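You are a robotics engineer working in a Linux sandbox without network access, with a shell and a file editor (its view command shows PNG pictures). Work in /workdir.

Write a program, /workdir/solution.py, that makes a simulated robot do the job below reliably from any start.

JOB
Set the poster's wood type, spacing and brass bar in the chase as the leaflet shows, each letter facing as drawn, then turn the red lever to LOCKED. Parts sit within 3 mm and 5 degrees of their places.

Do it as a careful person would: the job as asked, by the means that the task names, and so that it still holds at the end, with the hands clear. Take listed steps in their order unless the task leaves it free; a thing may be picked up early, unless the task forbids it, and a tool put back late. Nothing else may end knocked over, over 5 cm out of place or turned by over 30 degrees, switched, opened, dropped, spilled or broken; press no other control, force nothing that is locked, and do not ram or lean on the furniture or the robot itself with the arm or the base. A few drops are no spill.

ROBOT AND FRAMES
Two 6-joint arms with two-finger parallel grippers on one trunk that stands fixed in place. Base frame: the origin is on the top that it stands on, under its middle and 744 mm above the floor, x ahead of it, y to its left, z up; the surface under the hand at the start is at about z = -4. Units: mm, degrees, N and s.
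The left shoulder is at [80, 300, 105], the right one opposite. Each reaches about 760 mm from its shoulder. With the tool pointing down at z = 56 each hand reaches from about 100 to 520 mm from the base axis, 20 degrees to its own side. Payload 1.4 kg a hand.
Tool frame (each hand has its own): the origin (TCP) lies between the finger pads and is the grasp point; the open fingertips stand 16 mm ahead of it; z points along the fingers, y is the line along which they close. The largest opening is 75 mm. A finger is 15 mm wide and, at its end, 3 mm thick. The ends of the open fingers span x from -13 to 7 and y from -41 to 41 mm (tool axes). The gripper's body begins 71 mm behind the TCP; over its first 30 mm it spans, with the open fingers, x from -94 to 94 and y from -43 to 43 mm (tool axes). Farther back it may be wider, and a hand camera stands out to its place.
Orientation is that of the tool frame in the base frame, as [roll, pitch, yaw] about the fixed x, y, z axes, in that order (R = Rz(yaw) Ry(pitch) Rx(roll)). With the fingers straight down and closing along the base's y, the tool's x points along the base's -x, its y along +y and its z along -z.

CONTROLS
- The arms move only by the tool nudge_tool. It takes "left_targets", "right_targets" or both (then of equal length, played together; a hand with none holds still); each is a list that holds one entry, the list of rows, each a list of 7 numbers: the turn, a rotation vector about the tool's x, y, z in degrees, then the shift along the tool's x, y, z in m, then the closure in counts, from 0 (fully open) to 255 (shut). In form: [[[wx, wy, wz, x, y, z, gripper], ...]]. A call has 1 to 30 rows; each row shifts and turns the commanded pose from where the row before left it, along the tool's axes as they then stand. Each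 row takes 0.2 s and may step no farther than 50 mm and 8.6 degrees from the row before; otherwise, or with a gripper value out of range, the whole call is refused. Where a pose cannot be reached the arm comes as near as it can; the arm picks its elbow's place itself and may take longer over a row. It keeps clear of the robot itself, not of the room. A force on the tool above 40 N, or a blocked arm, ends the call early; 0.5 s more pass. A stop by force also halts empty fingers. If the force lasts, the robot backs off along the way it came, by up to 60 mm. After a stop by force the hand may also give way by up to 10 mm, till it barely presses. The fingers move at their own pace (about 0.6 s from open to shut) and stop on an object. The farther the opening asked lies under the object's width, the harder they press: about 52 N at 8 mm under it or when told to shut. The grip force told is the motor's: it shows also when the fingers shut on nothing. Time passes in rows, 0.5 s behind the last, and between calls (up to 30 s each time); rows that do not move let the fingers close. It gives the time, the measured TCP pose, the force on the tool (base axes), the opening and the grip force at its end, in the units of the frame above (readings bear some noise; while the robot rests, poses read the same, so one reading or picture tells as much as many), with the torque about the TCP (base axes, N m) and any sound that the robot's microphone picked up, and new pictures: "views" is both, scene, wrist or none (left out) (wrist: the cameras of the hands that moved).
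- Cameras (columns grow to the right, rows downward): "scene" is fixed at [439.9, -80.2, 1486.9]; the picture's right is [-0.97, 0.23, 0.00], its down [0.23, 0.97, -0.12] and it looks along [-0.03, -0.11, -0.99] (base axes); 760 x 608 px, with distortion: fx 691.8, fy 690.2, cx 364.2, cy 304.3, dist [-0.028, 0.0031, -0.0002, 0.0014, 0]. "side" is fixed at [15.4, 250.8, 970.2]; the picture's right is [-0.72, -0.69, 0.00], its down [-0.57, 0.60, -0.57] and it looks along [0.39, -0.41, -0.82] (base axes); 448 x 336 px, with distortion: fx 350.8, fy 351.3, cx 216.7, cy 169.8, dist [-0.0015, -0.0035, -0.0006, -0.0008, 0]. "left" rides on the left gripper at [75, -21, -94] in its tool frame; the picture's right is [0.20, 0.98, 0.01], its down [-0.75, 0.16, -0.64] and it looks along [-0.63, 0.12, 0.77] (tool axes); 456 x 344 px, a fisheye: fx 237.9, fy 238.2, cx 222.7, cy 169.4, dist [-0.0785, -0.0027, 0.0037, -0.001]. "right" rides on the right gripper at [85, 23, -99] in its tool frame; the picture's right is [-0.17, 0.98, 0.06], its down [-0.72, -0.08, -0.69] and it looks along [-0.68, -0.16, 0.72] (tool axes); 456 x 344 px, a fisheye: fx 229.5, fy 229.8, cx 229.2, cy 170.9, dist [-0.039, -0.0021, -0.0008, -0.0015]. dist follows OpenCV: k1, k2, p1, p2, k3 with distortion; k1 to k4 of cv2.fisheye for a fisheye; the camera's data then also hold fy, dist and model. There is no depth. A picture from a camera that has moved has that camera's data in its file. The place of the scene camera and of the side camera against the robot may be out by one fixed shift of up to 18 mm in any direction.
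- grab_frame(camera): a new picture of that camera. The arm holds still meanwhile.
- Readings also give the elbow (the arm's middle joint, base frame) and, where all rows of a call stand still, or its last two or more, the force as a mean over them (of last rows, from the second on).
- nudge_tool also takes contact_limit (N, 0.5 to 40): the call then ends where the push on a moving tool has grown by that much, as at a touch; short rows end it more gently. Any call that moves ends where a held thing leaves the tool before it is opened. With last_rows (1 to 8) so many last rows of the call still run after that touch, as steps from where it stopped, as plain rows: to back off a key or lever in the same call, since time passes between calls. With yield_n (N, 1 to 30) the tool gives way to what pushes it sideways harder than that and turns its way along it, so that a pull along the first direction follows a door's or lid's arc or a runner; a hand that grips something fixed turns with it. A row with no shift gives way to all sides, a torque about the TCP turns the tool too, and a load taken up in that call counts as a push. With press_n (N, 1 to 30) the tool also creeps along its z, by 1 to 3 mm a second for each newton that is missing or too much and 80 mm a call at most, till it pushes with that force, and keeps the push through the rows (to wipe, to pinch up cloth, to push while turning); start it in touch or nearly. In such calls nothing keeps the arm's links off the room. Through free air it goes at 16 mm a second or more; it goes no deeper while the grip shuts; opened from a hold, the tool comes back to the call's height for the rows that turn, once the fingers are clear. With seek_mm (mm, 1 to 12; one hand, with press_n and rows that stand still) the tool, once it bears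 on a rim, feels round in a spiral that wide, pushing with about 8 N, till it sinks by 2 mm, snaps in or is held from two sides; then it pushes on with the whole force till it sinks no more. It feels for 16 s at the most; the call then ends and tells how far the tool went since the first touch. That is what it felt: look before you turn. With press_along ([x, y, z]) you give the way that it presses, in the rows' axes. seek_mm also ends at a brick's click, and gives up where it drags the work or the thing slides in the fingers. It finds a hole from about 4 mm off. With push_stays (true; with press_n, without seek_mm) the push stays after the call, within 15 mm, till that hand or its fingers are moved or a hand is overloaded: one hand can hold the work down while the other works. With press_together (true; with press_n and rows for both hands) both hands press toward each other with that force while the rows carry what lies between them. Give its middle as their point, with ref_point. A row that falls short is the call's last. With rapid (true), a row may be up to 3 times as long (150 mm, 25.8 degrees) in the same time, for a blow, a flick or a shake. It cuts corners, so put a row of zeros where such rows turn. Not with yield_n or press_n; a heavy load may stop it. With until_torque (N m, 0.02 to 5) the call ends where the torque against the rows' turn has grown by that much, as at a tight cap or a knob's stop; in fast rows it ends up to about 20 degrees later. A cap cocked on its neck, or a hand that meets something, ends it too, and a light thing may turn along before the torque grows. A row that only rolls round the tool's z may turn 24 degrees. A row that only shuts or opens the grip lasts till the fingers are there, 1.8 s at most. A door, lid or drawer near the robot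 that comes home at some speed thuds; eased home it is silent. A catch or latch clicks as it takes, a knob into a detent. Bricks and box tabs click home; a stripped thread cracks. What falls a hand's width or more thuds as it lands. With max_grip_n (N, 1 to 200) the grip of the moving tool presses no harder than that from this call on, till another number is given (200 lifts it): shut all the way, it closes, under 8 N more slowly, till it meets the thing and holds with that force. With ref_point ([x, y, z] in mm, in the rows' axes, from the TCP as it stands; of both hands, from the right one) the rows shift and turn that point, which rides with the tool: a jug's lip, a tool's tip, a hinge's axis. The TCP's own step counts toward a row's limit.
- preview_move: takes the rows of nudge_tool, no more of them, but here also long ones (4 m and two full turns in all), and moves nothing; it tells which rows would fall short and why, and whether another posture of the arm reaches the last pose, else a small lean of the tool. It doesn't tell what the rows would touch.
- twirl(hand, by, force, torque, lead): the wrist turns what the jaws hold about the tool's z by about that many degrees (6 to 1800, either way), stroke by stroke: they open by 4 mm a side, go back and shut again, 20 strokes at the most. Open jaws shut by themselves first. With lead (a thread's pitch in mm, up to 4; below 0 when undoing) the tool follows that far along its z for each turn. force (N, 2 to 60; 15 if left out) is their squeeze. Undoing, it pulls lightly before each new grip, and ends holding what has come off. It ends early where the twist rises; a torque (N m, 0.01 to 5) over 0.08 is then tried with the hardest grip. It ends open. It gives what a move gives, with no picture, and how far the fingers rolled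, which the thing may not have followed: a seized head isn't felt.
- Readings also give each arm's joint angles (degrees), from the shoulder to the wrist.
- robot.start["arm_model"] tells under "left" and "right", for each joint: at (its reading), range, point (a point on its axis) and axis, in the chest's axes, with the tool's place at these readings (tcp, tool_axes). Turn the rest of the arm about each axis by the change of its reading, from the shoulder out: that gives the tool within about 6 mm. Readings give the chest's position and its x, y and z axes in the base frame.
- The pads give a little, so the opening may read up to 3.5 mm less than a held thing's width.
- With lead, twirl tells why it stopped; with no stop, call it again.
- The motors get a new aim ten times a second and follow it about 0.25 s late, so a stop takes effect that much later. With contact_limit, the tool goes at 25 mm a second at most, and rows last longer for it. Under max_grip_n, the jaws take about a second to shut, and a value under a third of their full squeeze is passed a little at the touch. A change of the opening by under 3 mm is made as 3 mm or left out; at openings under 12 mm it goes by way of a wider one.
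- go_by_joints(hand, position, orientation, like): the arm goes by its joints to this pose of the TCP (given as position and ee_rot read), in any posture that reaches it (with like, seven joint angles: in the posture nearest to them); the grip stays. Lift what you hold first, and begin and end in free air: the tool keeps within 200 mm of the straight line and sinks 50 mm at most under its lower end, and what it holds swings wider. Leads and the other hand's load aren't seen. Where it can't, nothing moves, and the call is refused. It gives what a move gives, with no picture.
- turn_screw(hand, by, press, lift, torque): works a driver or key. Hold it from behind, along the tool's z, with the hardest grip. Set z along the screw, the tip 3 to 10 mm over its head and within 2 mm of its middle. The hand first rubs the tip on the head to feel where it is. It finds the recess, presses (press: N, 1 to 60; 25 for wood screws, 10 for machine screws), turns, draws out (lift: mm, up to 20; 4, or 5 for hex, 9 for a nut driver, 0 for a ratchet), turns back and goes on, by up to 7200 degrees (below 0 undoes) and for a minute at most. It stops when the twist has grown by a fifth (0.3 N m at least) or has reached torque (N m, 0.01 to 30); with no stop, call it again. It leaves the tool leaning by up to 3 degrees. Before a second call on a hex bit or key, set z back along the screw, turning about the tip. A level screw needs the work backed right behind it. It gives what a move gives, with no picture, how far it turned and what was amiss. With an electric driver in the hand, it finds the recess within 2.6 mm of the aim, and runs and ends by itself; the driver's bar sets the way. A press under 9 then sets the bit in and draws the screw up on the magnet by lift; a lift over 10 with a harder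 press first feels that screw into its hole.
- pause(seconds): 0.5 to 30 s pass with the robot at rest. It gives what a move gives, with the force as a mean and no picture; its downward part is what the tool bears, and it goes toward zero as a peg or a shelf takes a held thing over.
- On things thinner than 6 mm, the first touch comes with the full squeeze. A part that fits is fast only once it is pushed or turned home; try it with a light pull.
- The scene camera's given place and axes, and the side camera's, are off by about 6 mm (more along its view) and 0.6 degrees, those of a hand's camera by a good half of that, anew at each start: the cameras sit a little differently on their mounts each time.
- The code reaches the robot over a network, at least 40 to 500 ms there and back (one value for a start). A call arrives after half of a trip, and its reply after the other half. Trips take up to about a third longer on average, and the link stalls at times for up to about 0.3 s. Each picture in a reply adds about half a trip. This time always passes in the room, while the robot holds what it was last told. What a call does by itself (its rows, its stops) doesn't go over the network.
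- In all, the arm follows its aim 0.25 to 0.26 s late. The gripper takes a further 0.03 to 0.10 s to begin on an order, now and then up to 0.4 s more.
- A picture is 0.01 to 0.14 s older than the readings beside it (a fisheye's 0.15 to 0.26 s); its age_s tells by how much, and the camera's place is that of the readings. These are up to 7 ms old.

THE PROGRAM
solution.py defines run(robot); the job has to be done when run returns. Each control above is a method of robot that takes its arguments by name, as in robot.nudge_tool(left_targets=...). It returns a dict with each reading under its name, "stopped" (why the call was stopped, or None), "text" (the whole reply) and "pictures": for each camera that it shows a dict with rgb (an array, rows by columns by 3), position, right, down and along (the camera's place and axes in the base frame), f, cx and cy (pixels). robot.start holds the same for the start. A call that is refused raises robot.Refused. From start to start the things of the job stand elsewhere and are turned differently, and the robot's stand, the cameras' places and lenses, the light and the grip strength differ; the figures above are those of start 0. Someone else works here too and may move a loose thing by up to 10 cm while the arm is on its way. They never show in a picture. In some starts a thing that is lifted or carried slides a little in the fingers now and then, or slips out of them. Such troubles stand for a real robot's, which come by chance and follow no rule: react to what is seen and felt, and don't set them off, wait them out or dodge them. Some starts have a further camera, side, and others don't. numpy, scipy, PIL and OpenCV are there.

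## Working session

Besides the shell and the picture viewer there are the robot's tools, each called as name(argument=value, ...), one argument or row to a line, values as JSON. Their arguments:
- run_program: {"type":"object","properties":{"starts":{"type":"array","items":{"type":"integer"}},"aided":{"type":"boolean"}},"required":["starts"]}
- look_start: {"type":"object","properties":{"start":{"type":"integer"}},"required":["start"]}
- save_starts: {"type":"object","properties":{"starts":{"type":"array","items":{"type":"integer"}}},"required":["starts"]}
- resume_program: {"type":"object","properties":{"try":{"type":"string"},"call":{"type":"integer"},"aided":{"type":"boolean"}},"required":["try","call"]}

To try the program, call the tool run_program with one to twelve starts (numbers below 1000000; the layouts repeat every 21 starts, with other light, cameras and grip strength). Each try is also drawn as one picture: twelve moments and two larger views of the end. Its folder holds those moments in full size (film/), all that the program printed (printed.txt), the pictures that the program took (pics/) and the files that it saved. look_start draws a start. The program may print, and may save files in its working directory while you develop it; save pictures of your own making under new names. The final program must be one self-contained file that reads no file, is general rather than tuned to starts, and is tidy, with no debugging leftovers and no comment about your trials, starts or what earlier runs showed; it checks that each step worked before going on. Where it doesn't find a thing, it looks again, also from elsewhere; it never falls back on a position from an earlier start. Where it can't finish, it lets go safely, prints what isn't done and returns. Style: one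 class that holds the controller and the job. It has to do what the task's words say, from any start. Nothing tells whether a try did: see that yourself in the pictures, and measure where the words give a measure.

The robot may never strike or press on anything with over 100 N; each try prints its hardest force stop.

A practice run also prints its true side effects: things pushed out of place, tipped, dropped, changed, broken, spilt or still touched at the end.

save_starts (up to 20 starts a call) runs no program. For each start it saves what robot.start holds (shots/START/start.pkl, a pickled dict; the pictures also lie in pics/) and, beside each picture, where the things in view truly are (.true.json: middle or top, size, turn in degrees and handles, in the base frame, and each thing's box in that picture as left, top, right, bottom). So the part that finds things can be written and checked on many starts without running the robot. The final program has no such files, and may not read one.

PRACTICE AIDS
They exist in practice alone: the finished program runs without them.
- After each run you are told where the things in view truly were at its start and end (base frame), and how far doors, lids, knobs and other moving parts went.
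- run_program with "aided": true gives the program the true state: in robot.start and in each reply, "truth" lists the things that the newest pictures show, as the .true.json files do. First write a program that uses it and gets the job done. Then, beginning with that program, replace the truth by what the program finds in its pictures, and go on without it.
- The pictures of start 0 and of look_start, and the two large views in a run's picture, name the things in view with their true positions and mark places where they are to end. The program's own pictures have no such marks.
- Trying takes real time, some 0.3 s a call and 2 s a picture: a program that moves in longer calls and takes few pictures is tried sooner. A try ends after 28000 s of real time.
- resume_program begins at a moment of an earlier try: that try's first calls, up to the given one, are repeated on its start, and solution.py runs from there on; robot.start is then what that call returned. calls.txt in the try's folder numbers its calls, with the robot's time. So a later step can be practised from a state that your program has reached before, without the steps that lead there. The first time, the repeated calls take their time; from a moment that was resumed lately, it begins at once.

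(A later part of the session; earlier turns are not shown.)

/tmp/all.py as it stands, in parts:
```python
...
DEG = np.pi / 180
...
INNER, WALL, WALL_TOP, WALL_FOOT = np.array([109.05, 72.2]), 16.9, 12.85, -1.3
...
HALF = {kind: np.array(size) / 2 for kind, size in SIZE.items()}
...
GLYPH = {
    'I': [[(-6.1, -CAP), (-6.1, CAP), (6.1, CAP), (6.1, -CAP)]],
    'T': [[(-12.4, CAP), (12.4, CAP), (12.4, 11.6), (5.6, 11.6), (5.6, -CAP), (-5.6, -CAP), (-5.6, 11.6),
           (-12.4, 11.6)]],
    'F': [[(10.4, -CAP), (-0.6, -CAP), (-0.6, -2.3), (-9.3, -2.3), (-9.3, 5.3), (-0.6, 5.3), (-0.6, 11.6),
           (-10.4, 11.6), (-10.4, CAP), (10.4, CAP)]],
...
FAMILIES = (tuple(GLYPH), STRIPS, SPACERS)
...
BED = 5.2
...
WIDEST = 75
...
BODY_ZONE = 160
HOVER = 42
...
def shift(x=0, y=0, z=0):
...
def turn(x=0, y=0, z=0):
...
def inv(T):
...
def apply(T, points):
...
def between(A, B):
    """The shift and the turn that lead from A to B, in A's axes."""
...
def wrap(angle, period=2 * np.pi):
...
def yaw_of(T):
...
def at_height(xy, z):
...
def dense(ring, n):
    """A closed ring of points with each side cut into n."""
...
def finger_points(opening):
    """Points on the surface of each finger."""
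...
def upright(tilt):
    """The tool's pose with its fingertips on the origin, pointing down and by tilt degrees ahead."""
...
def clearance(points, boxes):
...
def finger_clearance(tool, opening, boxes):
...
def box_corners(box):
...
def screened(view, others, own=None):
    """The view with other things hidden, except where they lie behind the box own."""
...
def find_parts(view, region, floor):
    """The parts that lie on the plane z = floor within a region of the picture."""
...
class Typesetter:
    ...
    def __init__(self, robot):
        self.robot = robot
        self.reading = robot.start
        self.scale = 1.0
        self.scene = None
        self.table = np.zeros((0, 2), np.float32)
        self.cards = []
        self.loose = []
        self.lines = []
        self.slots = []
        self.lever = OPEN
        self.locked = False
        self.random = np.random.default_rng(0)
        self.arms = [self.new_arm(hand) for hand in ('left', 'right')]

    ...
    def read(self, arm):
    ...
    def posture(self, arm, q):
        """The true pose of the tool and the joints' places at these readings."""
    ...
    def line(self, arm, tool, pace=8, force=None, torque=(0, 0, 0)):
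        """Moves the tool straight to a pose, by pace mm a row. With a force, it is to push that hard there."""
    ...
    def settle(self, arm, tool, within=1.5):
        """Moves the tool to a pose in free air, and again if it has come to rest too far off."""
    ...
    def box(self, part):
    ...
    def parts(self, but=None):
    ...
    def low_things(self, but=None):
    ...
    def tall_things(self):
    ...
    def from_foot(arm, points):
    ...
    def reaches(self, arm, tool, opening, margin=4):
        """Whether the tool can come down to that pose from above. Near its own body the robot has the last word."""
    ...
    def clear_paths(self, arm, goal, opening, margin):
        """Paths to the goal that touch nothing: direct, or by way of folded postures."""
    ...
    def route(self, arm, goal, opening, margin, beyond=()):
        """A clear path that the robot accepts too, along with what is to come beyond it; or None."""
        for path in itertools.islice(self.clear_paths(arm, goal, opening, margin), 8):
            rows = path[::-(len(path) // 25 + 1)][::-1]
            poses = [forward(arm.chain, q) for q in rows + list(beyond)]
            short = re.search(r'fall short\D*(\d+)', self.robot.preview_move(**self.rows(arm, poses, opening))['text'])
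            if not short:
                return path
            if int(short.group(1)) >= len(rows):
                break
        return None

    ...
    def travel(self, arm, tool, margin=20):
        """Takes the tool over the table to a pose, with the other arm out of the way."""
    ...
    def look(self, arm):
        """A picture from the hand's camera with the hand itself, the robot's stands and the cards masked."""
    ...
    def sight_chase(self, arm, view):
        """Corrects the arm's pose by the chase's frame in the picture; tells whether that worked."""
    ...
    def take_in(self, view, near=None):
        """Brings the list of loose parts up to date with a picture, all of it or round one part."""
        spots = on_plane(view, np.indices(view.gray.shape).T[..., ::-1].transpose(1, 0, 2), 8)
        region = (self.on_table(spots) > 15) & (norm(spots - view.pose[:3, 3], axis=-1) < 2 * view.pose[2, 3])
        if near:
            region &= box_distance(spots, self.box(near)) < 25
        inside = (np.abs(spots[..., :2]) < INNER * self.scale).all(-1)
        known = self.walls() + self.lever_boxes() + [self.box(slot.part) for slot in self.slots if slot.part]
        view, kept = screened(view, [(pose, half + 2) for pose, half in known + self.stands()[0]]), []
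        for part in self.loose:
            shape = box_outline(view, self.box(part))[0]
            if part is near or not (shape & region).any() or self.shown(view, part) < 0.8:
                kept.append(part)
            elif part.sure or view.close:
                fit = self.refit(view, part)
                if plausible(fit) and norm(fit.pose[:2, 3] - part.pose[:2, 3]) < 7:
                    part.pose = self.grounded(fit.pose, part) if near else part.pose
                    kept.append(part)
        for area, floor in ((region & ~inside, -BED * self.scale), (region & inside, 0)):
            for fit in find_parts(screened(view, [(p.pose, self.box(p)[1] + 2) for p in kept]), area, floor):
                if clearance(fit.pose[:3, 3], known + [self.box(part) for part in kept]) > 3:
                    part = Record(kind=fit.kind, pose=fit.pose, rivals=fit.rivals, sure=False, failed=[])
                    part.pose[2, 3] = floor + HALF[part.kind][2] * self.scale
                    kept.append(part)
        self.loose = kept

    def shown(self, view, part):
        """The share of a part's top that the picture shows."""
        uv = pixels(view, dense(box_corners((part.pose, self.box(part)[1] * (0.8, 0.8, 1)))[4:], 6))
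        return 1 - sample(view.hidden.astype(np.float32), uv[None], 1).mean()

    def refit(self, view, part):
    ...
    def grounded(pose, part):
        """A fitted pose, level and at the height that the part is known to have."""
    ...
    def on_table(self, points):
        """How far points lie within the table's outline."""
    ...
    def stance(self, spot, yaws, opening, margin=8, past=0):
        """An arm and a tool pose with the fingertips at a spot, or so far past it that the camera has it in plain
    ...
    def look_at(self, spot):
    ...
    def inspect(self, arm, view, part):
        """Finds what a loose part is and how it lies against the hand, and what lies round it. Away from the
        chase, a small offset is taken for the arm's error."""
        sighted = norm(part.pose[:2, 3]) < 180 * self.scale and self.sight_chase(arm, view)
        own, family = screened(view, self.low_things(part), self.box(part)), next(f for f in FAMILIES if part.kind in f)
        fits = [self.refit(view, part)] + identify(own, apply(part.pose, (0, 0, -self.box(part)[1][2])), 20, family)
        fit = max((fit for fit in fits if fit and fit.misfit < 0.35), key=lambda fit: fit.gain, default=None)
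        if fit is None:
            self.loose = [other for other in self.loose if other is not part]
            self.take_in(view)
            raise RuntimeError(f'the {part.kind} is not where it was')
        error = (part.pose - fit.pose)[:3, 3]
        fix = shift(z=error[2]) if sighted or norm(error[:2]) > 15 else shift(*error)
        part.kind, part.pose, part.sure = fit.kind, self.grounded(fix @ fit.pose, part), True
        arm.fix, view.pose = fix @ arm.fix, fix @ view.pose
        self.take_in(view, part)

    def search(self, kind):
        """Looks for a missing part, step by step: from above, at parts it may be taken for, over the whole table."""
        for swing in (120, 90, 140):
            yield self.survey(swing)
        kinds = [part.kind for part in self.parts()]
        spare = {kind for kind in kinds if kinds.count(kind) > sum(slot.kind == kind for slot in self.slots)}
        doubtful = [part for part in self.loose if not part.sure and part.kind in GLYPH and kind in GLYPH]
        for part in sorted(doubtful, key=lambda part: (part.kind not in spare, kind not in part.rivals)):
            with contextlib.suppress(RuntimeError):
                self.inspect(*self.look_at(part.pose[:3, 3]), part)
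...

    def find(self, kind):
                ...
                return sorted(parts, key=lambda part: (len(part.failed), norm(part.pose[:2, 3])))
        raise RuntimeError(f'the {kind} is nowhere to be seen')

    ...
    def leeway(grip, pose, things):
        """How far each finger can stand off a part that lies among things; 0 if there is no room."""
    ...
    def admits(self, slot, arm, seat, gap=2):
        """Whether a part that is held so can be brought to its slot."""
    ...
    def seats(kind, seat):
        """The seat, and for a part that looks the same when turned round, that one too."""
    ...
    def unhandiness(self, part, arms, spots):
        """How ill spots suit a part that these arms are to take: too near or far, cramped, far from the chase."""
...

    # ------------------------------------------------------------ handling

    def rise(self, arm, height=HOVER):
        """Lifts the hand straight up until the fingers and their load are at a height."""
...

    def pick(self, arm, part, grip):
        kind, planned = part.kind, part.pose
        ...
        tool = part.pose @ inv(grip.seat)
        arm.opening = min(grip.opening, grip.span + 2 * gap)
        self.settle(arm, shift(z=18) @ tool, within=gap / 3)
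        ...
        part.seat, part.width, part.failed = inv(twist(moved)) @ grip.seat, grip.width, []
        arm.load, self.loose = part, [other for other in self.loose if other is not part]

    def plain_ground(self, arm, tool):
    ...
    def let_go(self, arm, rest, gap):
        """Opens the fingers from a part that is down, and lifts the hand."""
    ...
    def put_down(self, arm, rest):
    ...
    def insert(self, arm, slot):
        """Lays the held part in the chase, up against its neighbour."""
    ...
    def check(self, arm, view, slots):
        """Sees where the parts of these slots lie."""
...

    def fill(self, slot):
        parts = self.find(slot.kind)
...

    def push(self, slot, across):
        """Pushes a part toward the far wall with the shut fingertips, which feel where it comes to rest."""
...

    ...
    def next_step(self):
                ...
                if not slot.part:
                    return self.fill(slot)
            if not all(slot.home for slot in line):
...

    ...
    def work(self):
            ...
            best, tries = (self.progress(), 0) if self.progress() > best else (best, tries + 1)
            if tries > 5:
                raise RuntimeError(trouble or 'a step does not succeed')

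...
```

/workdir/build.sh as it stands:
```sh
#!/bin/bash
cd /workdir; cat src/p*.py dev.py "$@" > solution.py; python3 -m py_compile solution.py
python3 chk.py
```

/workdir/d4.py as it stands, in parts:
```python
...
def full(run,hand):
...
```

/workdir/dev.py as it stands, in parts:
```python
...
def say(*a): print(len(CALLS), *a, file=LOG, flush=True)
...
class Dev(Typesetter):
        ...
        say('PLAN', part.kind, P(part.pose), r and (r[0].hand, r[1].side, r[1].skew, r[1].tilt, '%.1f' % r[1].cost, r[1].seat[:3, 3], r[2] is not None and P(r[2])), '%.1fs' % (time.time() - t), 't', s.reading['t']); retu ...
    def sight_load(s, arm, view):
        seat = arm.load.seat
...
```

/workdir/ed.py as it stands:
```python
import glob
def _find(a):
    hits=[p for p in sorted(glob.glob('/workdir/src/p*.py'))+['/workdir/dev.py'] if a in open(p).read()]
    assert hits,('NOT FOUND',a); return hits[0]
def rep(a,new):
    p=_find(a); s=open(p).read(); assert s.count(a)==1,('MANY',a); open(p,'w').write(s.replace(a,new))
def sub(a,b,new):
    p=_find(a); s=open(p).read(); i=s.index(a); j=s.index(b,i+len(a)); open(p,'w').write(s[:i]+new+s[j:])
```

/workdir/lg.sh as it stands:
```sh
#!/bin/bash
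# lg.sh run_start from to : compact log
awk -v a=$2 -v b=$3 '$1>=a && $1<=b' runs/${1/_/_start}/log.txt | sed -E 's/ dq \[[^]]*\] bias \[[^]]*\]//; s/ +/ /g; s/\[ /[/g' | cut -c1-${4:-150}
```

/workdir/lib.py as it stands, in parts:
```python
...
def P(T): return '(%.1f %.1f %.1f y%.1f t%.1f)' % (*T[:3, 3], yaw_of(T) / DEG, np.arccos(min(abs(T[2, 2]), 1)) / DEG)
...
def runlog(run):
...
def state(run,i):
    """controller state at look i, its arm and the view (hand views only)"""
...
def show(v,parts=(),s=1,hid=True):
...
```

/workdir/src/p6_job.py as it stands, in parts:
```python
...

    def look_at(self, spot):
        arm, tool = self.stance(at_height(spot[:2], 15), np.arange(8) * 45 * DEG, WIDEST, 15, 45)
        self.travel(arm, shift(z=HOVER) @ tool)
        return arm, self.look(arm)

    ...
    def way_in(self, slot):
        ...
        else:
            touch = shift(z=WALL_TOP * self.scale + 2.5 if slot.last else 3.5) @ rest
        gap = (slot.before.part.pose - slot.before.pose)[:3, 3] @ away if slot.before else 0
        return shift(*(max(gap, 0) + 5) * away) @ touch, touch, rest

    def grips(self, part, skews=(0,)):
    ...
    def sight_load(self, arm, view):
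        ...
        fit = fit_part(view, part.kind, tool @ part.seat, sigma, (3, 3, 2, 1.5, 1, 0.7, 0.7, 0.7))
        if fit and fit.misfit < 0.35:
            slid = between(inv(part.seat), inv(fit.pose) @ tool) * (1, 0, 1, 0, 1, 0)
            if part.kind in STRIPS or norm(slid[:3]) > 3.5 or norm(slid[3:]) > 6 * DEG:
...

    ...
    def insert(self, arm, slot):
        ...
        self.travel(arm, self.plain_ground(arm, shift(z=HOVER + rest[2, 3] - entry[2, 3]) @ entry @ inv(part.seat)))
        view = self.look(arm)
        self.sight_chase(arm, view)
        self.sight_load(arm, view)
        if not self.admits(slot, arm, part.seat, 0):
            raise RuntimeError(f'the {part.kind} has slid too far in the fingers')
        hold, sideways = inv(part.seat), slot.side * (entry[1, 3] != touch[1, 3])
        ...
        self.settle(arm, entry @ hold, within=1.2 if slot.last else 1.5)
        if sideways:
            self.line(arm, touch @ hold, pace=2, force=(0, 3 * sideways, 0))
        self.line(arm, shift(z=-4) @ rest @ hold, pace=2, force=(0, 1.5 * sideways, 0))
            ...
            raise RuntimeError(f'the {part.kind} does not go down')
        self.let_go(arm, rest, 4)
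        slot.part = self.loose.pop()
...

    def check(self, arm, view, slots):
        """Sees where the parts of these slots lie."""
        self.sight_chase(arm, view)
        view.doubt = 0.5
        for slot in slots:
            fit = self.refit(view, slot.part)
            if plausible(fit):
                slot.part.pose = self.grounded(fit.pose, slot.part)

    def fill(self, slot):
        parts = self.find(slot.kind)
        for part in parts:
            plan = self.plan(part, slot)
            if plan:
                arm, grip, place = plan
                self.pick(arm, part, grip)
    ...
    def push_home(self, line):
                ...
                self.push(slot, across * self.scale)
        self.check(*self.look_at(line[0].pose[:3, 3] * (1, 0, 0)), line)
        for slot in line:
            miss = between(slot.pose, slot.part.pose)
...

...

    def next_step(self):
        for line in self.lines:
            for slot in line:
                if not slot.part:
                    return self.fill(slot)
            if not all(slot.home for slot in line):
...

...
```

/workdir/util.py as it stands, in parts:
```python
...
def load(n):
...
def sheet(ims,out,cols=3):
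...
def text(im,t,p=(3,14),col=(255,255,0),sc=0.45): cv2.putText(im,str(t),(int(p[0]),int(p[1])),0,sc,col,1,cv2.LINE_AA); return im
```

```bash
cd /workdir && export OMP_NUM_THREADS=1; cat > e1.py <<'E'
from ed import *
rep('''        """A clear path that the robot accepts too, along with what is to come beyond it; or None."""
        for path in itertools.islice(self.clear_paths(arm, goal, opening, margin), 8):
''','''        """A clear path that the robot accepts too, along with what is to come beyond it; or None. The robot
        judges by the fingers as they stand, so near its body they are set first."""
        near = self.from_foot(arm, self.posture(arm, goal)[0][:3, 3])[0] < BODY_ZONE
        for path in itertools.islice(self.clear_paths(arm, goal, opening, margin), 8):
            if near and not arm.load and abs(arm.width - opening) > 5:
                self.grip(arm, opening)
''')
rep('''        self.loose = []
''','''        self.loose = []
        self.shunned = []
''')
sub('''        for area, floor in ((region & ~inside''','''    def shown(self''','''        for area, floor, least in ((region & ~inside, -BED * self.scale, 0), (region & inside, 0, 0.75)):
            for fit in find_parts(screened(view, [(p.pose, self.box(p)[1] + 2) for p in kept]), area, floor):
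                middle = fit.pose[:3, 3]
                shunned = not view.close and any(p.kind == fit.kind and norm(p.pose[:3, 3] - middle) < 6 for p in self.shunned)
                if fit.shown > least and not shunned and clearance(middle, known + [self.box(p) for p in kept]) > 3:
                    part = Record(kind=fit.kind, pose=fit.pose, rivals=fit.rivals, sure=False, failed=[])
                    part.pose[2, 3] = floor + HALF[part.kind][2] * self.scale
                    kept.append(part)
        self.loose = kept

    def forget(self, part):
        self.loose = [other for other in self.loose if other is not part]

''')
rep('''        fit = max((fit for fit in fits if fit and fit.misfit < 0.35), key=lambda fit: fit.gain, default=None)
        if fit is None:
            self.loose = [other for other in self.loose if other is not part]
''','''        fits = [fit for fit in fits if fit and fit.misfit < 0.35 and clearance(fit.pose[:3, 3], others) > 3]
        fit = max(fits, key=lambda fit: fit.gain, default=None)
        if fit is None:
            self.forget(part)
            self.shunned.append(part)
''')
rep('''        own, family = screened(view, self.low_things(part), self.box(part)), next(f for f in FAMILIES if part.kind in f)
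''','''        others, family = self.low_things(part), next(family for family in FAMILIES if part.kind in family)
        own = screened(view, others, self.box(part))
''')
rep('''        doubtful = [part for part in self.loose if not part.sure and part.kind in GLYPH and kind in GLYPH]
''','''        doubtful = [part for part in self.loose if (part.kind in spare or not part.sure)
                    and any({part.kind, kind} <= set(family) for family in FAMILIES)]
''')
rep('''        raise RuntimeError(f'the {kind} is nowhere to be seen')''','''        self.shunned = []
        raise RuntimeError(f'the {kind} is nowhere to be seen')''')
rep('''    # ------------------------------------------------------------ handling
''','''    def plan_shove(self, part):
        """An arm, the pose of its shut fingers beside a part, and the step by which they shove it to a handier place."""
        (pose, half), things, options = self.box(part), self.low_things(part) + self.cards, []
        outline = dense(box_corners((pose, half * (1, 1, 0.5)))[:4], 8)
        draws = self.random.uniform((-0.5, 45, -np.pi, -0.65, -0.65), (0.5, 85, np.pi, 0.65, 0.65), (1200, 5))
        for side, (askew, length, yaw, *slant) in enumerate(draws):
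            track = pose @ turn(z=side * 90 * DEG + askew)
            tool = turn(*slant) @ turn(z=yaw) @ upright(0)
            x, y, z = apply(tool, finger_points(0)).reshape(-1, 3).T
            low, lead = z < z.min() + 7, x[z < z.min() + 2 * half[2] - 4].max()
            face = min(np.roll(half[:2], side) / (np.cos(askew), abs(np.sin(askew))))
            tool = track @ shift(-face - lead - 10, -y[low].mean(), 4 - half[2] - z.min()) @ tool
            options.append((30 * norm(slant) + 3 * (lead - x[low].max()), tool, length * track[:3, 0]))
        ends = pose[:3, 3] + 0.85 * np.array([step for _, _, step in options])
        options = [(cost + ill, arm, tool, step) for arm in self.arms
                   for ill, (cost, tool, step) in zip(self.unhandiness(part, [arm], ends), options)]
        for _, arm, tool, step in sorted(options, key=lambda option: option[0]):
            way = np.linspace(0, step, 9)[1:]
            if (clearance(outline + way[:, None], things) > min(clearance(outline, things) - 1, 6)
                    and finger_clearance(tool, 0, things + [(pose, half)]) > 4 and self.on_table(outline + step).min() > 20
                    and all(finger_clearance(shift(*to) @ tool, 0, things) > 3 for to in way)
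                    and all(self.reaches(arm, stop, 0, 12) for stop in (tool, shift(*step) @ tool))):
                return arm, inv(pose) @ tool, step
        return None

    # ------------------------------------------------------------ handling
''')
sub('''    def pick(self, arm, part, grip):''','''        arm.opening = min(grip.opening''','''    def approach(self, arm, part, hold, opening):
        """Brings the hand over a part and makes sure that it lies as planned; hold is the tool's pose against it."""
        kind, planned, arm.opening = part.kind, part.pose, opening
        self.travel(arm, shift(z=HOVER) @ planned @ hold)
        self.inspect(arm, self.look(arm), part)
        part.pose = min(self.seats(part.kind, part.pose), key=lambda pose: norm(between(planned, pose)[3:]))
        moved = between(planned, part.pose)
        if part.kind != kind or norm(moved[:3]) > 10 or norm(moved[3:]) > 12 * DEG:
            raise RuntimeError(f'the {kind} does not lie as it seemed to')
        return part.pose @ hold

    def shove(self, part, arm, hold, step):
        part.failed.append(None)
        tool = self.approach(arm, part, hold, 0)
        if finger_clearance(tool, 0, self.low_things()) < 2:
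            raise RuntimeError(f'there is no room beside the {part.kind}')
        self.settle(arm, shift(z=24) @ tool, within=2)
        self.settle(arm, tool, within=2)
        self.forget(part)
        self.line(arm, shift(*step) @ tool, pace=5, force=(0, 0, 0))
        self.line(arm, shift(*0.85 * step) @ tool)
        self.rise(arm, HOVER + 8)
        self.take_in(self.look(arm))

    def drag(self, part, arm, grip, place):
        self.pick(arm, part, grip)
        self.line(arm, shift(z=1.5) @ place @ inv(part.seat), pace=5, force=(0, 0, 0))
        self.let_go(arm, place, 6)

    def pick(self, arm, part, grip):
        part.failed.append(grip.side)
        kind, tool = part.kind, self.approach(arm, part, inv(grip.seat), grip.opening)
        gap = self.leeway(grip, part.pose, self.low_things(part))
        if not gap:
            raise RuntimeError(f'there is no room beside the {kind}')
''')
rep('''        arm.load, self.loose = part, [other for other in self.loose if other is not part]
''','''        arm.load = part
        self.forget(part)
''')
sub('''    def fill(self, slot):''','''    def push(self''','''    def move(self, parts, slot=None):
        """Brings one of these parts to the slot, or else a step nearer: laid elsewhere, dragged or shoved."""
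        for part in parts:
            plan = len(part.failed) < 3 and self.plan(part, slot)
            if plan:
                arm, grip, place = plan
                self.pick(arm, part, grip)
                self.rise(arm)
                return self.insert(arm, slot) if place is None else self.put_down(arm, place)
        for planner, action, patience in ((self.plan_drag, self.drag, 2), (self.plan_shove, self.shove, 6)):
            for part in parts:
                plan = len(part.failed) < patience and planner(part)
                if plan:
                    return action(part, *plan)
        self.forget(parts[0])
        self.shunned.append(parts[0])
        raise RuntimeError(f'the {parts[0].kind} cannot be taken')

''')
rep('''                    return self.fill(slot)''','''                    return self.move(self.find(slot.kind), slot)''')
rep('''            if tries > 5:''','''            if tries > 11:''')
rep('''    def sight_load(s, arm, view):''','''    def plan_shove(s, part):
        t = time.time(); r = super().plan_shove(part)
        say('SHOVE', part.kind, P(part.pose), r and (r[0].hand, s.from_foot(r[0], part.pose[:3, 3]), P(part.pose @ r[1]), r[2]), '%.1fs' % (time.time() - t)); return r
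    def plan_drag(s, part):
        t = time.time(); r = super().plan_drag(part)
        say('DRAG', part.kind, P(part.pose), r and (r[0].hand, r[1].side, r[1].skew, r[1].tilt, P(r[2])), '%.1fs' % (time.time() - t)); return r
    def sight_load(s, arm, view):''')
E
python3 e1.py; ./build.sh; cat > g4.py <<'E'
from lib import *
import time
for run,kind in (('015_start21','I'),('015_start4','A'),('015_start10','N')):
    start,C,V=runlog(run); d,_,_=state(run,len(V)-1); d.shunned=[]
    part=[p for p in d.loose if p.kind==kind][0]
    for k in range(3):
        t=time.time(); r=d.plan_shove(part)
        if not r: print(run,None,time.time()-t); continue
        arm,hold,step=r; T=part.pose@hold
        print(run,arm.hand,d.from_foot(arm,part.pose[:3,3]),P(part.pose),'tip',d.from_foot(arm,apply(T,(2,0,15.5))),'z',T[:3,2],'y',T[:3,1],'step',step,'%.1fs'%(time.time()-t))
    old=part.pose; part.pose=shift(*0.8*step)@old; slot=[s for s in d.slots if not s.part][0]; pl=d.plan(part,slot); print('  then',pl and (pl[0].hand,pl[1].tilt,pl[2] is None))
E
python3 g4.py
```

```text
find_parts undefined {'DEBUG'}
turn_lever undefined {'say'}
work undefined {'say'}
015_start21 right [ 75.77  14.76 -58.4 ] (-215.2 -20.8 6.6 y111.9 t0.5) tip [ 56.72  36.24 -65.34] z [-0.43 -0.1  -0.9 ] y [-0.89 -0.13  0.44] step [ 29.72 -46.65  -0.37] 0.4s
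015_start21 right [ 75.77  14.76 -58.4 ] (-215.2 -20.8 6.6 y111.9 t0.5) tip [ 64.86  36.05 -64.  ] z [-0.45 -0.31 -0.84] y [-0.89  0.04  0.46] step [ 14.24 -49.39  -0.41] 0.6s
015_start21 right [ 75.77  14.76 -58.4 ] (-215.2 -20.8 6.6 y111.9 t0.5) tip [ 56.22  31.35 -63.92] z [-0.08 -0.76 -0.64] y [ 0.28  0.6  -0.75] step [ 31.34 -38.29  -0.3 ] 0.8s
  then ('right', -10, True)
015_start4 right [ 69.55 -58.66 -60.26] (-197.2 -94.8 5.7 y20.0 t0.3) tip [ 54.   -16.49 -64.37] z [-0.62  0.18 -0.77] y [-0.69  0.34  0.64] step [ 15.39 -57.83  -0.24] 1.0s
015_start4 right [ 69.55 -58.66 -60.26] (-197.2 -94.8 5.7 y20.0 t0.3) tip [ 64.05 -96.12 -65.57] z [-0.54  0.29 -0.79] y [ 0.62 -0.5  -0.61] step [ 6.69 49.75  0.26] 1.6s
015_start4 None 4.926403999328613
  then ('right', -10, False)
015_start10 left [ 91.65   8.39 -60.09] (-177.5 69.4 6.2 y61.8 t0.0) tip [ 84.37 -25.31 -65.44] z [-0.21  0.55 -0.81] y [-0.69  0.5   0.52] step [ 6.51 55.27  0.  ] 0.8s
015_start10 left [ 91.65   8.39 -60.09] (-177.5 69.4 6.2 y61.8 t0.0) tip [ 97.61  41.01 -64.65] z [-0.31 -0.5  -0.81] y [-0.83 -0.26  0.48] step [ -5.   -61.24   0.  ] 1.4s
015_start10 left [ 91.65   8.39 -60.09] (-177.5 69.4 6.2 y61.8 t0.0) tip [ 83.74 -23.97 -66.61] z [-0.59  0.11 -0.8 ] y [ 0.79 -0.13 -0.6 ] step [ 7.95 74.88  0.  ] 0.3s
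  then ('left', -10, True)
```

```bash
cd /workdir && export OMP_NUM_THREADS=1; cat > plotstate.py <<'E'
from lib import *
def plot(d,extra=(),c=(0,0),R=330,s=1.2):
    im=np.full((int(2*R*s),int(2*R*s),3),235,np.uint8)
    f=lambda p:((np.stack([R-(p[...,1]-c[1]),R-(p[...,0]-c[0])],-1))*s).astype(np.int32)
    for b,col in [(b,(90,90,90)) for b in d.low_things()]+[(b,(200,0,0)) for b in d.tall_things()]:
        cv2.polylines(im,[f(box_corners(b)[:4])],True,col,1)
    for p in d.parts(): text(im,p.kind[:2],f(p.pose[:3,3])-(6,-4),(0,0,200))
    cv2.polylines(im,[f(d.table)],True,(0,150,0),1)
    for pts in extra:
        for p in f(pts): cv2.circle(im,tuple(int(v) for v in p),1,(255,0,255),-1)
    return im
E
cat > g5.py <<'E'
from plotstate import *
ims=[]
for run,kind in (('015_start21','I'),('015_start4','A')):
    start,C,V=runlog(run); d,_,_=state(run,len(V)-1); d.shunned=[]
    ims.append(plot(d,c=(-150,-30),R=230,s=1))
sheet(ims,'v/a.png',2)
E
python3 g5.py
```

```text
(no output)
```

View /workdir/v/a.png

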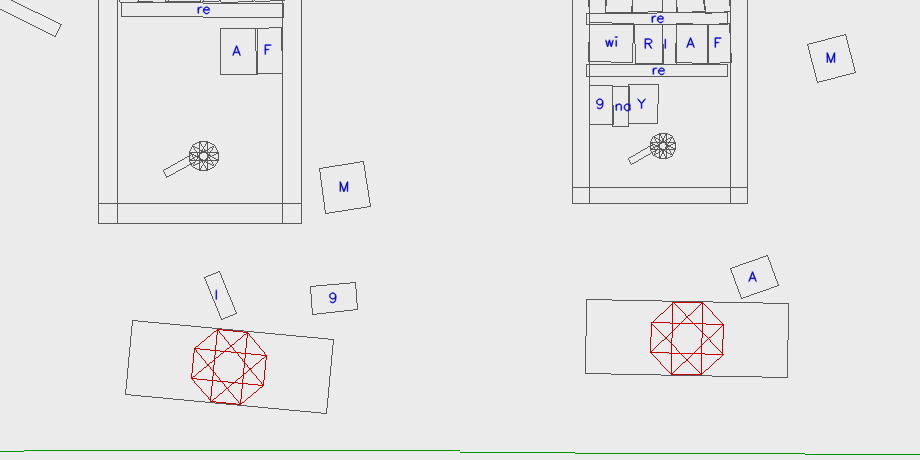

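```bash
cd /workdir && export OMP_NUM_THREADS=1; cat > e2.py <<'E'
from ed import *
rep('(1200, 5))','(3000, 5))')
rep('self.reaches(arm, stop, 0, 12)','self.reaches(arm, stop, 0, 10)')
rep('''                    part = Record(kind=fit.kind, pose=fit.pose, rivals=fit.rivals, sure=False, failed=[])
                    part.pose[2, 3] = floor + HALF[part.kind][2] * self.scale
                    kept.append(part)
''','''                    pose = shift(*middle[:2], floor + HALF[fit.kind][2] * self.scale) @ turn(z=yaw_of(fit.pose))
                    kept.append(Record(kind=fit.kind, pose=pose, rivals=fit.rivals, sure=False, failed=[]))
''')
rep('''        self.forget(parts[0])
        self.shunned.append(parts[0])
        raise RuntimeError(f'the {parts[0].kind} cannot be taken')
''','''        part = parts[0]
        part.failed.append(None)
        if len(part.failed) > 2:
            self.shun(part)
        else:
            self.inspect(*self.look_at(part.pose[:3, 3]), part)
        raise RuntimeError(f'the {part.kind} cannot be taken')
''')
rep('''            self.forget(part)
            self.shunned.append(part)
''','''            self.shun(part)
''')
rep('''    def shown(self''','''    def shun(self, part):
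        """Forgets a false find, so that the view from above does not bring it back."""
        self.forget(part)
        self.shunned.append(part)

    def shown(self''')
rep('''            touch = shift(z=WALL_TOP * self.scale + 2.5 if slot.last else 3.5) @ rest
        gap = (slot.before.part.pose - slot.before.pose)[:3, 3] @ away if slot.before else 0
        return shift(*(max(gap, 0) + 5) * away) @ touch, touch, rest
''','''            touch = shift(z=WALL_TOP * self.scale + 2 if slot.last else 3) @ rest
        gap = (slot.before.part.pose - slot.before.pose)[:3, 3] @ away if slot.before else 0
        return shift(*(max(gap, 0) + 5) * away) @ touch, touch, rest
''')
sub('''        if sideways:
            self.line(arm, touch @ hold''','''        self.let_go(arm, rest, 4)''','''        if slot.last and slot.before:
            entry, touch = shift(z=-3) @ entry, shift(z=-3) @ touch
            self.line(arm, entry @ hold, pace=2, force=(0, 0, 0))
        for wiggle in (np.eye(4), turn(z=2 * DEG), turn(z=-2 * DEG)):
            if sideways:
                self.line(arm, touch @ wiggle @ hold, pace=2, force=(0, 3 * sideways, 0))
            self.line(arm, shift(z=-4) @ rest @ wiggle @ hold, pace=2, force=(0, 1.5 * sideways, 0))
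            if box_corners((self.tool(arm) @ part.seat, self.box(part)[1]))[:4, 2].max() < 5:
                break
            self.line(arm, shift(z=3) @ entry @ hold, pace=4, force=(0, 0, 0))
        else:
            raise RuntimeError(f'the {part.kind} does not go down')
''')
rep('''        if fit and fit.misfit < 0.35:
            slid''','''        if fit and fit.misfit < 0.25:
            slid''')
E
python3 e2.py; ./build.sh; python3 g4.py; grep -h " LOAD" runs/015*/log.txt | awk '{for(i=1;i<=NF;i++) if($i=="mis" && $(i+1)>0.17) print}' | sed -E 's/ +/ /g'
```

```text
find_parts undefined {'DEBUG'}
turn_lever undefined {'say'}
work undefined {'say'}
015_start21 right [ 75.77  14.76 -58.4 ] (-215.2 -20.8 6.6 y111.9 t0.5) tip [ 57.96  34.35 -64.92] z [-0.36 -0.16 -0.92] y [-0.93  0.02  0.36] step [ 24.29 -38.27  -0.31] 0.5s
015_start21 right [ 75.77  14.76 -58.4 ] (-215.2 -20.8 6.6 y111.9 t0.5) tip [ 59.65  32.97 -64.31] z [-0.34 -0.26 -0.9 ] y [-0.93  0.23  0.29] step [ 28.04 -51.2   -0.41] 0.4s
015_start21 right [ 75.77  14.76 -58.4 ] (-215.2 -20.8 6.6 y111.9 t0.5) tip [ 59.68  33.94 -64.81] z [-0.48 -0.23 -0.85] y [-0.66 -0.54  0.52] step [ 39.78 -66.61  -0.54] 0.9s
  then ('right', 0, True)
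015_start4 right [ 69.55 -58.66 -60.26] (-197.2 -94.8 5.7 y20.0 t0.3) tip [ 60.72 -19.23 -65.07] z [-0.48  0.11 -0.87] y [-0.83  0.25  0.49] step [ 10.2  -66.79  -0.3 ] 1.5s
015_start4 right [ 69.55 -58.66 -60.26] (-197.2 -94.8 5.7 y20.0 t0.3) tip [ 63.19 -20.01 -64.58] z [-0.42  0.08 -0.9 ] y [-0.73  0.56  0.39] step [  5.82 -73.03  -0.34] 1.4s
015_start4 right [ 69.55 -58.66 -60.26] (-197.2 -94.8 5.7 y20.0 t0.3) tip [ 55.16 -16.1  -64.83] z [-0.42  0.34 -0.84] y [-0.61  0.59  0.54] step [ 20.92 -77.32  -0.33] 0.9s
  then ('right', 0, True)
015_start10 left [ 91.65   8.39 -60.09] (-177.5 69.4 6.2 y61.8 t0.0) tip [ 76.7  -19.9  -66.19] z [-0.4   0.34 -0.85] y [ 0.8  -0.33 -0.51] step [25.1  66.69  0.  ] 1.0s
015_start10 left [ 91.65   8.39 -60.09] (-177.5 69.4 6.2 y61.8 t0.0) tip [ 84.82 -24.89 -66.44] z [-0.45  0.06 -0.89] y [ 0.89  0.17 -0.43] step [ 4.98 71.68  0.  ] 0.5s
015_start10 left [ 91.65   8.39 -60.09] (-177.5 69.4 6.2 y61.8 t0.0) tip [ 84.75 -24.55 -66.01] z [-0.26  0.29 -0.92] y [ 0.96  0.19 -0.21] step [ 6.67 80.19  0.  ] 0.2s
  then ('left', -10, True)
101 LOAD narrow [ 1.11 -0.14 -1.5 ] [ 0.01 -4.85 -0.03] mis 0.30 hue 0.33 shown 0.89 BAD w -0.9
85 LOAD narrow [-0.24 -0.11 -0.72] [-0.01 -4.87 0.01] mis 0.38 hue 0.08 shown 0.88 BAD w -0.8
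393 LOAD wide [-0.85 -0.35 3.47] [-0.02 -2.09 0.05] mis 1.49 hue 1.15 shown 0.92 BAD w -0.2
582 LOAD narrow [ 1.38 -0.86 -0.47] [-0.19 -4.99 0.4 ] mis 0.67 hue 0.81 shown 0.87 BAD w -0.6
501 LOAD wide [ 0.33 0.02 -0.89] [ 0.02 -0.27 -0.02] mis 0.32 hue 0.06 shown 0.92 BAD w -0.8
466 LOAD wide [ 0.12 0.19 -1.8 ] [ 0. -0.74 -0.1 ] mis 0.45 hue 0.21 shown 0.92 BAD w -0.8
758 LOAD narrow [-0.1 -0.09 -1.21] [ 0.17 -2.66 -0.25] mis 0.70 hue 0.79 shown 0.87 BAD w -0.8
367 LOAD wide [-1.29 0.29 -1.2 ] [-0.01 -1.59 0. ] mis 0.19 hue 0.83 shown 0.93 BAD w -0.4
478 LOAD narrow [ 2.05 0.45 -2.09] [-0.09 -2.12 0.15] mis 0.50 hue 0.88 shown 0.89 BAD w -0.6
617 LOAD bar [-1.2 0.73 5.48] [ 0.15 -3.4 -0.24] mis 0.22 hue 0.12 shown 0.81 ok w -0.1
66 LOAD narrow [ 0.57 -0.07 0.05] [-0.12 -2.75 0.14] mis 0.20 hue 0.07 shown 0.87 ok w -0.6
397 LOAD wide [-0.56 0.16 -0.6 ] [ 0. -2.31 -0.01] mis 0.82 hue 0.58 shown 0.92 BAD w -0.6
516 LOAD narrow [ 1.54 -0.84 -0.51] [-0.08 -4.45 0.19] mis 0.85 hue 0.88 shown 0.88 BAD w -0.6
752 LOAD bar [ 1.01 -0.11 -0.16] [ 0.03 -6.65 -0.03] mis 0.30 hue 0.20 shown 0.62 ok w -0.2
777 LOAD bar [0.18 0.28 0.08] [-0. -0.39 0.05] mis 0.30 hue 0.20 shown 0.62 BAD w -0.2
```

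```bash
cd /workdir && export OMP_NUM_THREADS=1; cat > g6.py <<'E'
# in-chase checks offline: all looks followed by refits of slot parts
from lib import *
import re
from multiprocessing import Pool
cv2.setNumThreads(1)
def work(run):
    L=open(f'runs/{run}/log.txt').read().split('\n'); out=[]
    for n,l in enumerate(L):
        m=re.search(r'look (\d+) (left|right)',l)
        if not m: continue
        nxt=list(itertools.takewhile(lambda x:x.split(' ')[0]==l.split(' ')[0],L[n+1:]))
        if not any('refit' in x for x in nxt) or any('take_in' in x for x in nxt): continue
        i=int(m.group(1)); d,arm,v=state(run,i); ok=d.sight_chase(arm,v); v.doubt=.5
        k=sum('refit' in x for x in nxt); S=[s for s in d.slots if s.part][-k:]; pushed=any('PUSHED' in x for x in L[n-6:n])
        for s in S:
            f=d.refit(v,s.part); e=between(s.part.pose,f.pose) if f else np.zeros(6); e2=between(s.pose,f.pose) if f else np.zeros(6)
            out.append((run,i,s.kind,pushed,ok,f and f.misfit,f and f.hue_misfit,f and f.shown,e,e2))
    return out
if __name__=='__main__':
    R=sum(Pool(2).map(work,[r[5:] for r in sorted(glob.glob('runs/015*'))]),[]); pickle.dump(R,open('g6.pkl','wb'))
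    print(len(R),sum(r[3] for r in R))
    for r in R:
        if not r[4] or r[5] is None or r[5]>.24 or r[6]>.4 or r[7]<.45: print(*r[:5],'mis %.2f hue %.2f shown %.2f'%r[5:8],r[8][:3],r[8][5]/DEG)
    A=np.array([[r[9][0],r[9][1],wrap(r[9][5],np.pi)/DEG] for r in R if r[3]]); print(np.percentile(A,(0,5,50,95,100),axis=0))
E
time python3 g6.py
```

```text
247 122
015_start21 38 narrow True True mis 0.07 hue 0.00 shown 0.24 [ 4.28  0.05 -0.02] -0.17605378397129848
015_start21 38 N True True mis 0.26 hue 0.59 shown 0.80 [3.9  0.67 0.07] 0.20920048343792266
015_start21 38 I True True mis 0.39 hue 0.54 shown 0.73 [ 1.91 -0.05 -0.  ] -2.663059637517728
015_start21 38 R True True mis 0.25 hue 0.30 shown 0.99 [ 2.01 -0.41 -0.73] 0.29348894924291885
015_start22 36 R False True mis 0.27 hue 0.55 shown 0.88 [ 4.31 -0.3  -1.39] 1.6840798714660465
015_start22 40 narrow True True mis 0.12 hue 0.00 shown 0.18 [ 4.39 -0.02 -0.02] -0.3865758205840717
015_start22 40 N True True mis 0.19 hue 0.51 shown 0.77 [1.77 2.23 0.27] 1.3635037709408182
015_start22 40 I True True mis 0.24 hue 0.48 shown 0.67 [1.75 1.76 0.  ] -3.799230254670314
015_start3 38 narrow True True mis 0.18 hue 0.00 shown 0.27 [ 4.19 -3.16 -0.02] 0.10522242012192207
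015_start3 38 N True True mis 0.13 hue 0.49 shown 0.84 [ 0.03  1.29 -0.43] -1.2479411928423798
015_start3 38 I True True mis 0.26 hue 0.48 shown 0.76 [ 1.35 -0.24  0.23] -2.919204941699675
015_start3 60 I True True mis 0.25 hue 0.67 shown 0.63 [-0.44 -0.59 -2.57] -0.659469122929855
015_start3 60 wide True True mis 0.04 hue 0.00 shown 0.40 [-2.88  0.74 -0.  ] 0.11665481896499802
015_start3 83 narrow True True mis 0.12 hue 0.00 shown 0.19 [-2.68  0.84  0.  ] -0.19344430279547187
015_start4 35 narrow True True mis 1.00 hue 0.00 shown 0.00 [0. 0. 0.] -0.0002842640405213902
015_start4 35 I True True mis 0.07 hue 0.44 shown 0.66 [-0.35  1.28 -0.51] 1.3763969525302784
015_start4 36 narrow True True mis 1.00 hue 0.00 shown 0.00 [0. 0. 0.] -0.0002842640405213902
015_start4 63 I True True mis 0.21 hue 0.69 shown 0.62 [-0.88  0.52 -1.07] 0.19878158956631942
015_start4 63 wide True True mis 0.04 hue 0.00 shown 0.35 [-3.01  0.85 -0.01] -0.07106429826442677
015_start5 34 narrow True True mis 0.09 hue 0.00 shown 0.12 [ 4.18  0.01 -0.02] -0.3161692579602338
015_start5 34 N True True mis 0.26 hue 0.58 shown 0.78 [ 1.81  1.11 -0.15] 0.24687261959272905
015_start5 34 I True True mis 0.24 hue 0.47 shown 0.70 [1.85 0.31 0.18] -3.6283405321415554Traceback (most recent call last):
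  File "/workdir/g6.py", line 23, in <module>
    if not r[4] or r[5] is None or r[5]>.24 or r[6]>.4 or r[7]<.45: print(*r[:5],'mis %.2f hue %.2f shown %.2f'%r[5:8],r[8][:3],r[8][5]/DEG)
                                                                                 ~~~~~~~~~~~~~~~~~~~~~~~~~~~~~~^~~~~~~
TypeError: must be real number, not NoneType

real	0m12.167s
user	0m22.841s
sys	0m0.371s
```

```bash
cd /workdir && export OMP_NUM_THREADS=1; cat > g7.py <<'E'
from lib import *
R=pickle.load(open('g6.pkl','rb'))
for r in R[100:]:
    if r[5] is None: print(*r[:5],'none')
    elif not r[4] or r[5]>.3 or r[7]<.45: print(*r[:5],'mis %.2f hue %.2f shown %.2f'%r[5:8],r[8][:3],'%.1f'%(r[8][5]/DEG))
A=np.array([[r[9][0],r[9][1],wrap(r[9][5],np.pi)/DEG] for r in R if r[3]]); print(np.percentile(A,(0,5,50,95,100),axis=0))
ims=[]
for run,i in (('015_start21',38),('015_start8',78),('015_start7',None),('015_start5',34)):
    if i is None: i=[k for k,v in enumerate(runlog(run)[2]) if v[0]==617][0]
    d,arm,v=state(run,i); d.sight_chase(arm,v)
    ps=[s.part for s in d.slots if s.part]+([Record(kind=arm.load.kind,pose=d.tool(arm)@arm.load.seat)] if arm.load else [])
    ims.append(show(v,ps[-1:] if arm.load else ps,2,False)[60:460,100:812])
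sheet(ims,'v/a.png',2)
E
python3 g7.py 2>&1 | tail -30; grep -l "617 .*LOAD bar" runs/015*/log.txt
```

```text
015_start4 63 wide True True mis 0.04 hue 0.00 shown 0.35 [-3.01  0.85 -0.01] -0.1
015_start5 34 narrow True True mis 0.09 hue 0.00 shown 0.12 [ 4.18  0.01 -0.02] -0.3
015_start5 65 F True True none
015_start5 65 wide True True mis 0.04 hue 0.00 shown 0.21 [ 3.84  0.43 -0.01] 0.2
015_start5 99 narrow True True mis 0.15 hue 0.00 shown 0.29 [ 4.1  -0.69 -0.01] 0.9
015_start6 30 R False True mis 0.31 hue 0.38 shown 0.66 [ 1.79 -1.92 -5.16] 1.9
015_start6 34 narrow True True mis 0.07 hue 0.00 shown 0.18 [ 4.23 -0.01 -0.02] 0.1
015_start6 34 P True True mis 0.04 hue 0.02 shown 0.36 [2.14 5.22 0.01] 1.5
015_start6 35 narrow True True mis 0.24 hue 0.00 shown 0.12 [ 3.73 -0.01 -0.02] 0.7
015_start6 35 P True True none
015_start7 34 narrow True True mis 1.00 hue 0.00 shown 0.00 [0. 0. 0.] -0.0
015_start7 56 wide False True mis 0.16 hue 0.00 shown 0.23 [0.35 0.23 0.24] -0.3
015_start7 57 wide True True mis 0.07 hue 0.00 shown 0.11 [0.08 0.87 0.  ] 0.5
015_start7 80 narrow True True mis 0.27 hue 0.00 shown 0.24 [ 4.61  0.03 -0.02] 0.2
015_start8 34 narrow True True mis 1.00 hue 0.00 shown 0.00 [0. 0. 0.] -0.0
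015_start8 54 wide True True mis 0.03 hue 0.00 shown 0.32 [-3.09 -2.64 -0.01] 0.2
015_start8 76 9 True True none
015_start8 76 narrow True True mis 0.12 hue 0.00 shown 0.25 [-3.05 -2.51 -0.  ] 0.1
[[-5.49 -3.17 -3.7 ]
 [-3.13 -1.64 -1.16]
 [ 0.43 -0.2   0.1 ]
 [ 4.19  0.73  3.15]
 [18.97  4.77  5.6 ]]
runs/015_start7/log.txt
```

View /workdir/v/a.png

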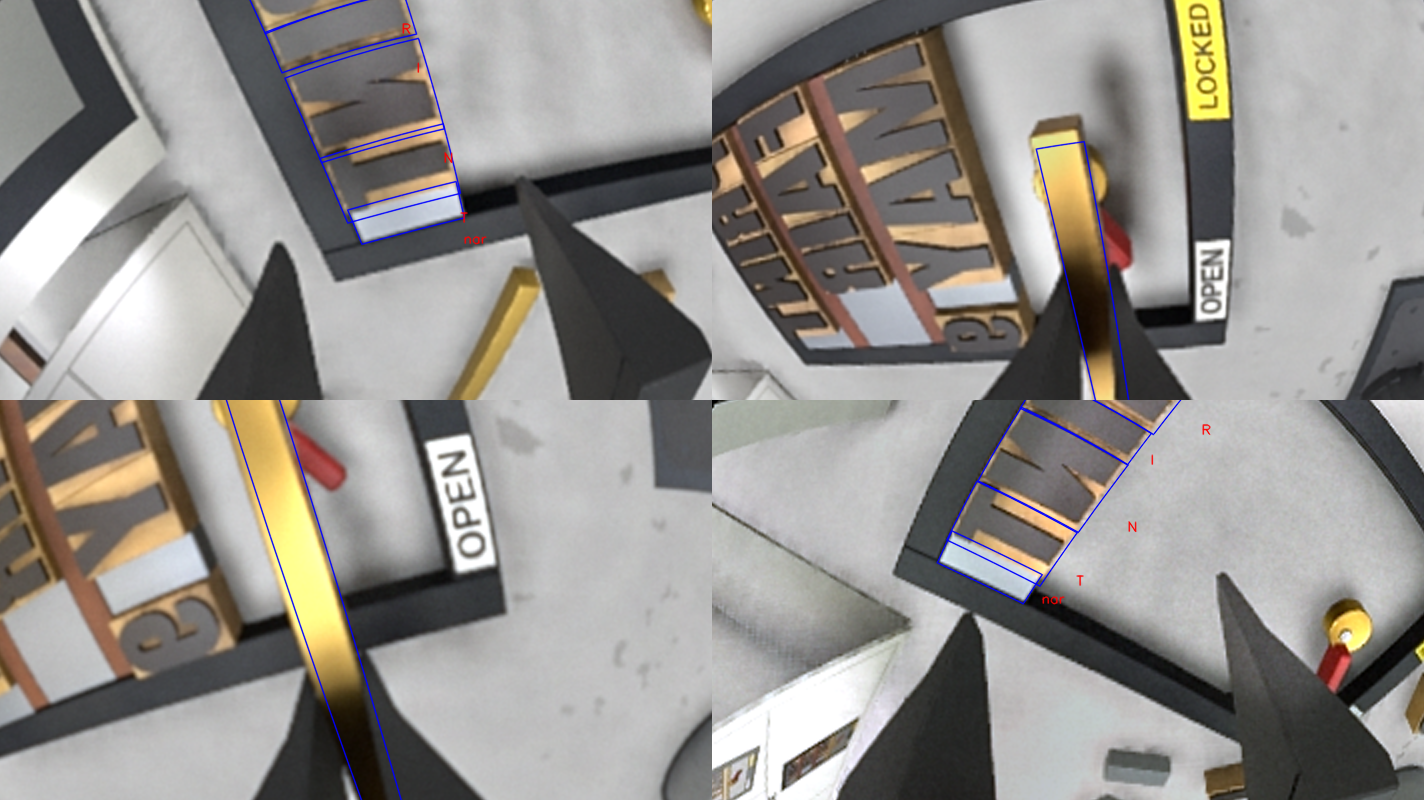

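```bash
cd /workdir && export OMP_NUM_THREADS=1; cat > e3.py <<'E'
from ed import *
rep('''        if fit and fit.misfit < 0.25:
            slid''','''        if fit and fit.misfit < 0.2:
            slid''')
rep('''    def look_at(self, spot):
        arm, tool = self.stance(at_height(spot[:2], 15), np.arange(8) * 45 * DEG, WIDEST, 15, 45)
''','''    def look_at(self, spot, yaws=range(0, 360, 45)):
        arm, tool = self.stance(at_height(spot[:2], 15), np.radians(yaws), WIDEST, 15, 45)
''')
sub('''    def check(self, arm, view, slots):''','''    def move(self''','''    def check(self, arm, view, slots):
        """Sees where the parts of these slots lie. From a part that is missing on, they have to be set anew."""
        sighted, view.doubt = self.sight_chase(arm, view), 0.5
        for k, slot in enumerate(slots):
            fit = self.refit(view, slot.part)
            if fit and fit.shown > 0.5 and fit.misfit < 0.3:
                slot.part.pose = self.grounded(fit.pose, slot.part)
            elif sighted and fit and fit.shown > 0.6 and fit.misfit > 0.6:
                self.loose += [later.part for later in slots[k + 1:]]
                for emptied in slots[k:]:
                    emptied.part, emptied.home = None, False
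                self.take_in(view)
                raise RuntimeError(f'the {slot.kind} is not in its place')

''')
rep('''        self.check(*self.look_at(line[0].pose[:3, 3] * (1, 0, 0)), line)
''','''        self.check(*self.look_at(line[0].pose[:3, 3] * (1, 0, 0), (0, 30, -30, 180)), line)
''')
rep('''    def next_step(self):
''','''    def next_step(self):
        strays = [part for part in self.loose if (np.abs(part.pose[:2, 3]) < INNER * self.scale).all()]
        if strays:
            return self.move(strays)
''')
rep('''        if not self.admits(slot, arm, part.seat, 0):
''','''        if part.seat is not seat and not self.admits(slot, arm, part.seat, -1):
''')
rep('''        view = self.look(arm)
        self.sight_chase(arm, view)
        self.sight_load(arm, view)
''','''        view, seat = self.look(arm), part.seat
        self.sight_chase(arm, view)
        self.sight_load(arm, view)
''')
E
python3 e3.py; ./build.sh; ./lg.sh 015_5 903 913 190
```

```text
find_parts undefined {'DEBUG'}
turn_lever undefined {'say'}
work undefined {'say'}
903 mv r 1 T (-64.4 -25.7 83.0 y46.0 t35.3) [-0.09 0.11 -0.11] e134 w 57.1 [-0.7, -0.3, 0.4] 
903 PLAN M (-34.7 -286.7 6.0 y39.7 t0.6) ('right', 0, 0, 0, '0.9', array([6.5 , 0. , 14.99]), False) 0.1s t 1587.8
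905 mv r 12 (-29.4 -281.8 60.8 y39.7 t0.8) [0.3 0.88 -2.22] e112 w 57.1 [-1.5, -0.1, -0.9] 
906 mv r 2 T (-30.2 -282.4 60.9 y39.6 t0.8) [-0.78 -0.62 0.1 ] e112 w 57.1 [-2.2, 1.0, -1.1] 
906 look 87 right
906 refit M [-2.35 -1.2 -1.34] [-1.3 3.57 -0.57] mis 0.03 hue 0.06 shown 1.00 ok
906 take_in 3 gone new
906 INSPECT M (-34.7 -286.7 6.0 y39.1 t0.0) fix [1.04 2.41 1.37]
907 mv r 3 (-30.3 -282.2 37.3 y39.2 t0.4) [-0.61 0.39 -1.65] e116 w 57.1 [0.6, 0.8, 1.0] 
908 mv r 3 (-30.3 -282.4 21.2 y39.2 t0.3) [-0.4 1.14 0.26] e118 w 57.1 [-0.1, -0.6, 1.2] 
909 mv r 3 T (-30.3 -282.8 20.7 y38.8 t0.3) [-0.05 -0.4 -0.49] e118 w 40.3 [-1.9, 0.3, 1.4] 
910 mv r 6 (-29.4 -282.8 69.5 y38.5 t0.2) [0.94 -0.14 1.34] e110 w 40.3 [-0.3, 0.9, -1.4] 
912 mv r 22 (-25.0 -125.3 66.8 y-89.9 t0.4) [1.56 -1.03 -1.25] e116 w 40.3 [2.0, -0.4, 0.6] 
913 mv r 2 T (-26.2 -125.5 65.7 y-90.0 t0.5) [-1.25 -0.28 -1.11] e117 w 40.3 [0.6, -0.9, 0.0] 
913 look 88 right
913 edges chase_edges 93 1.00 [-0.63 -0.43 -0.38] [0.08 0.32 0.27]
913 LOAD M [-0.12 -0.4 0.7 ] [-0.32 2.43 0.17] mis 0.03 hue 0.07 shown 0.92 ok w -0.8
913 TROUBLE the M has slid too far in the fingers
```

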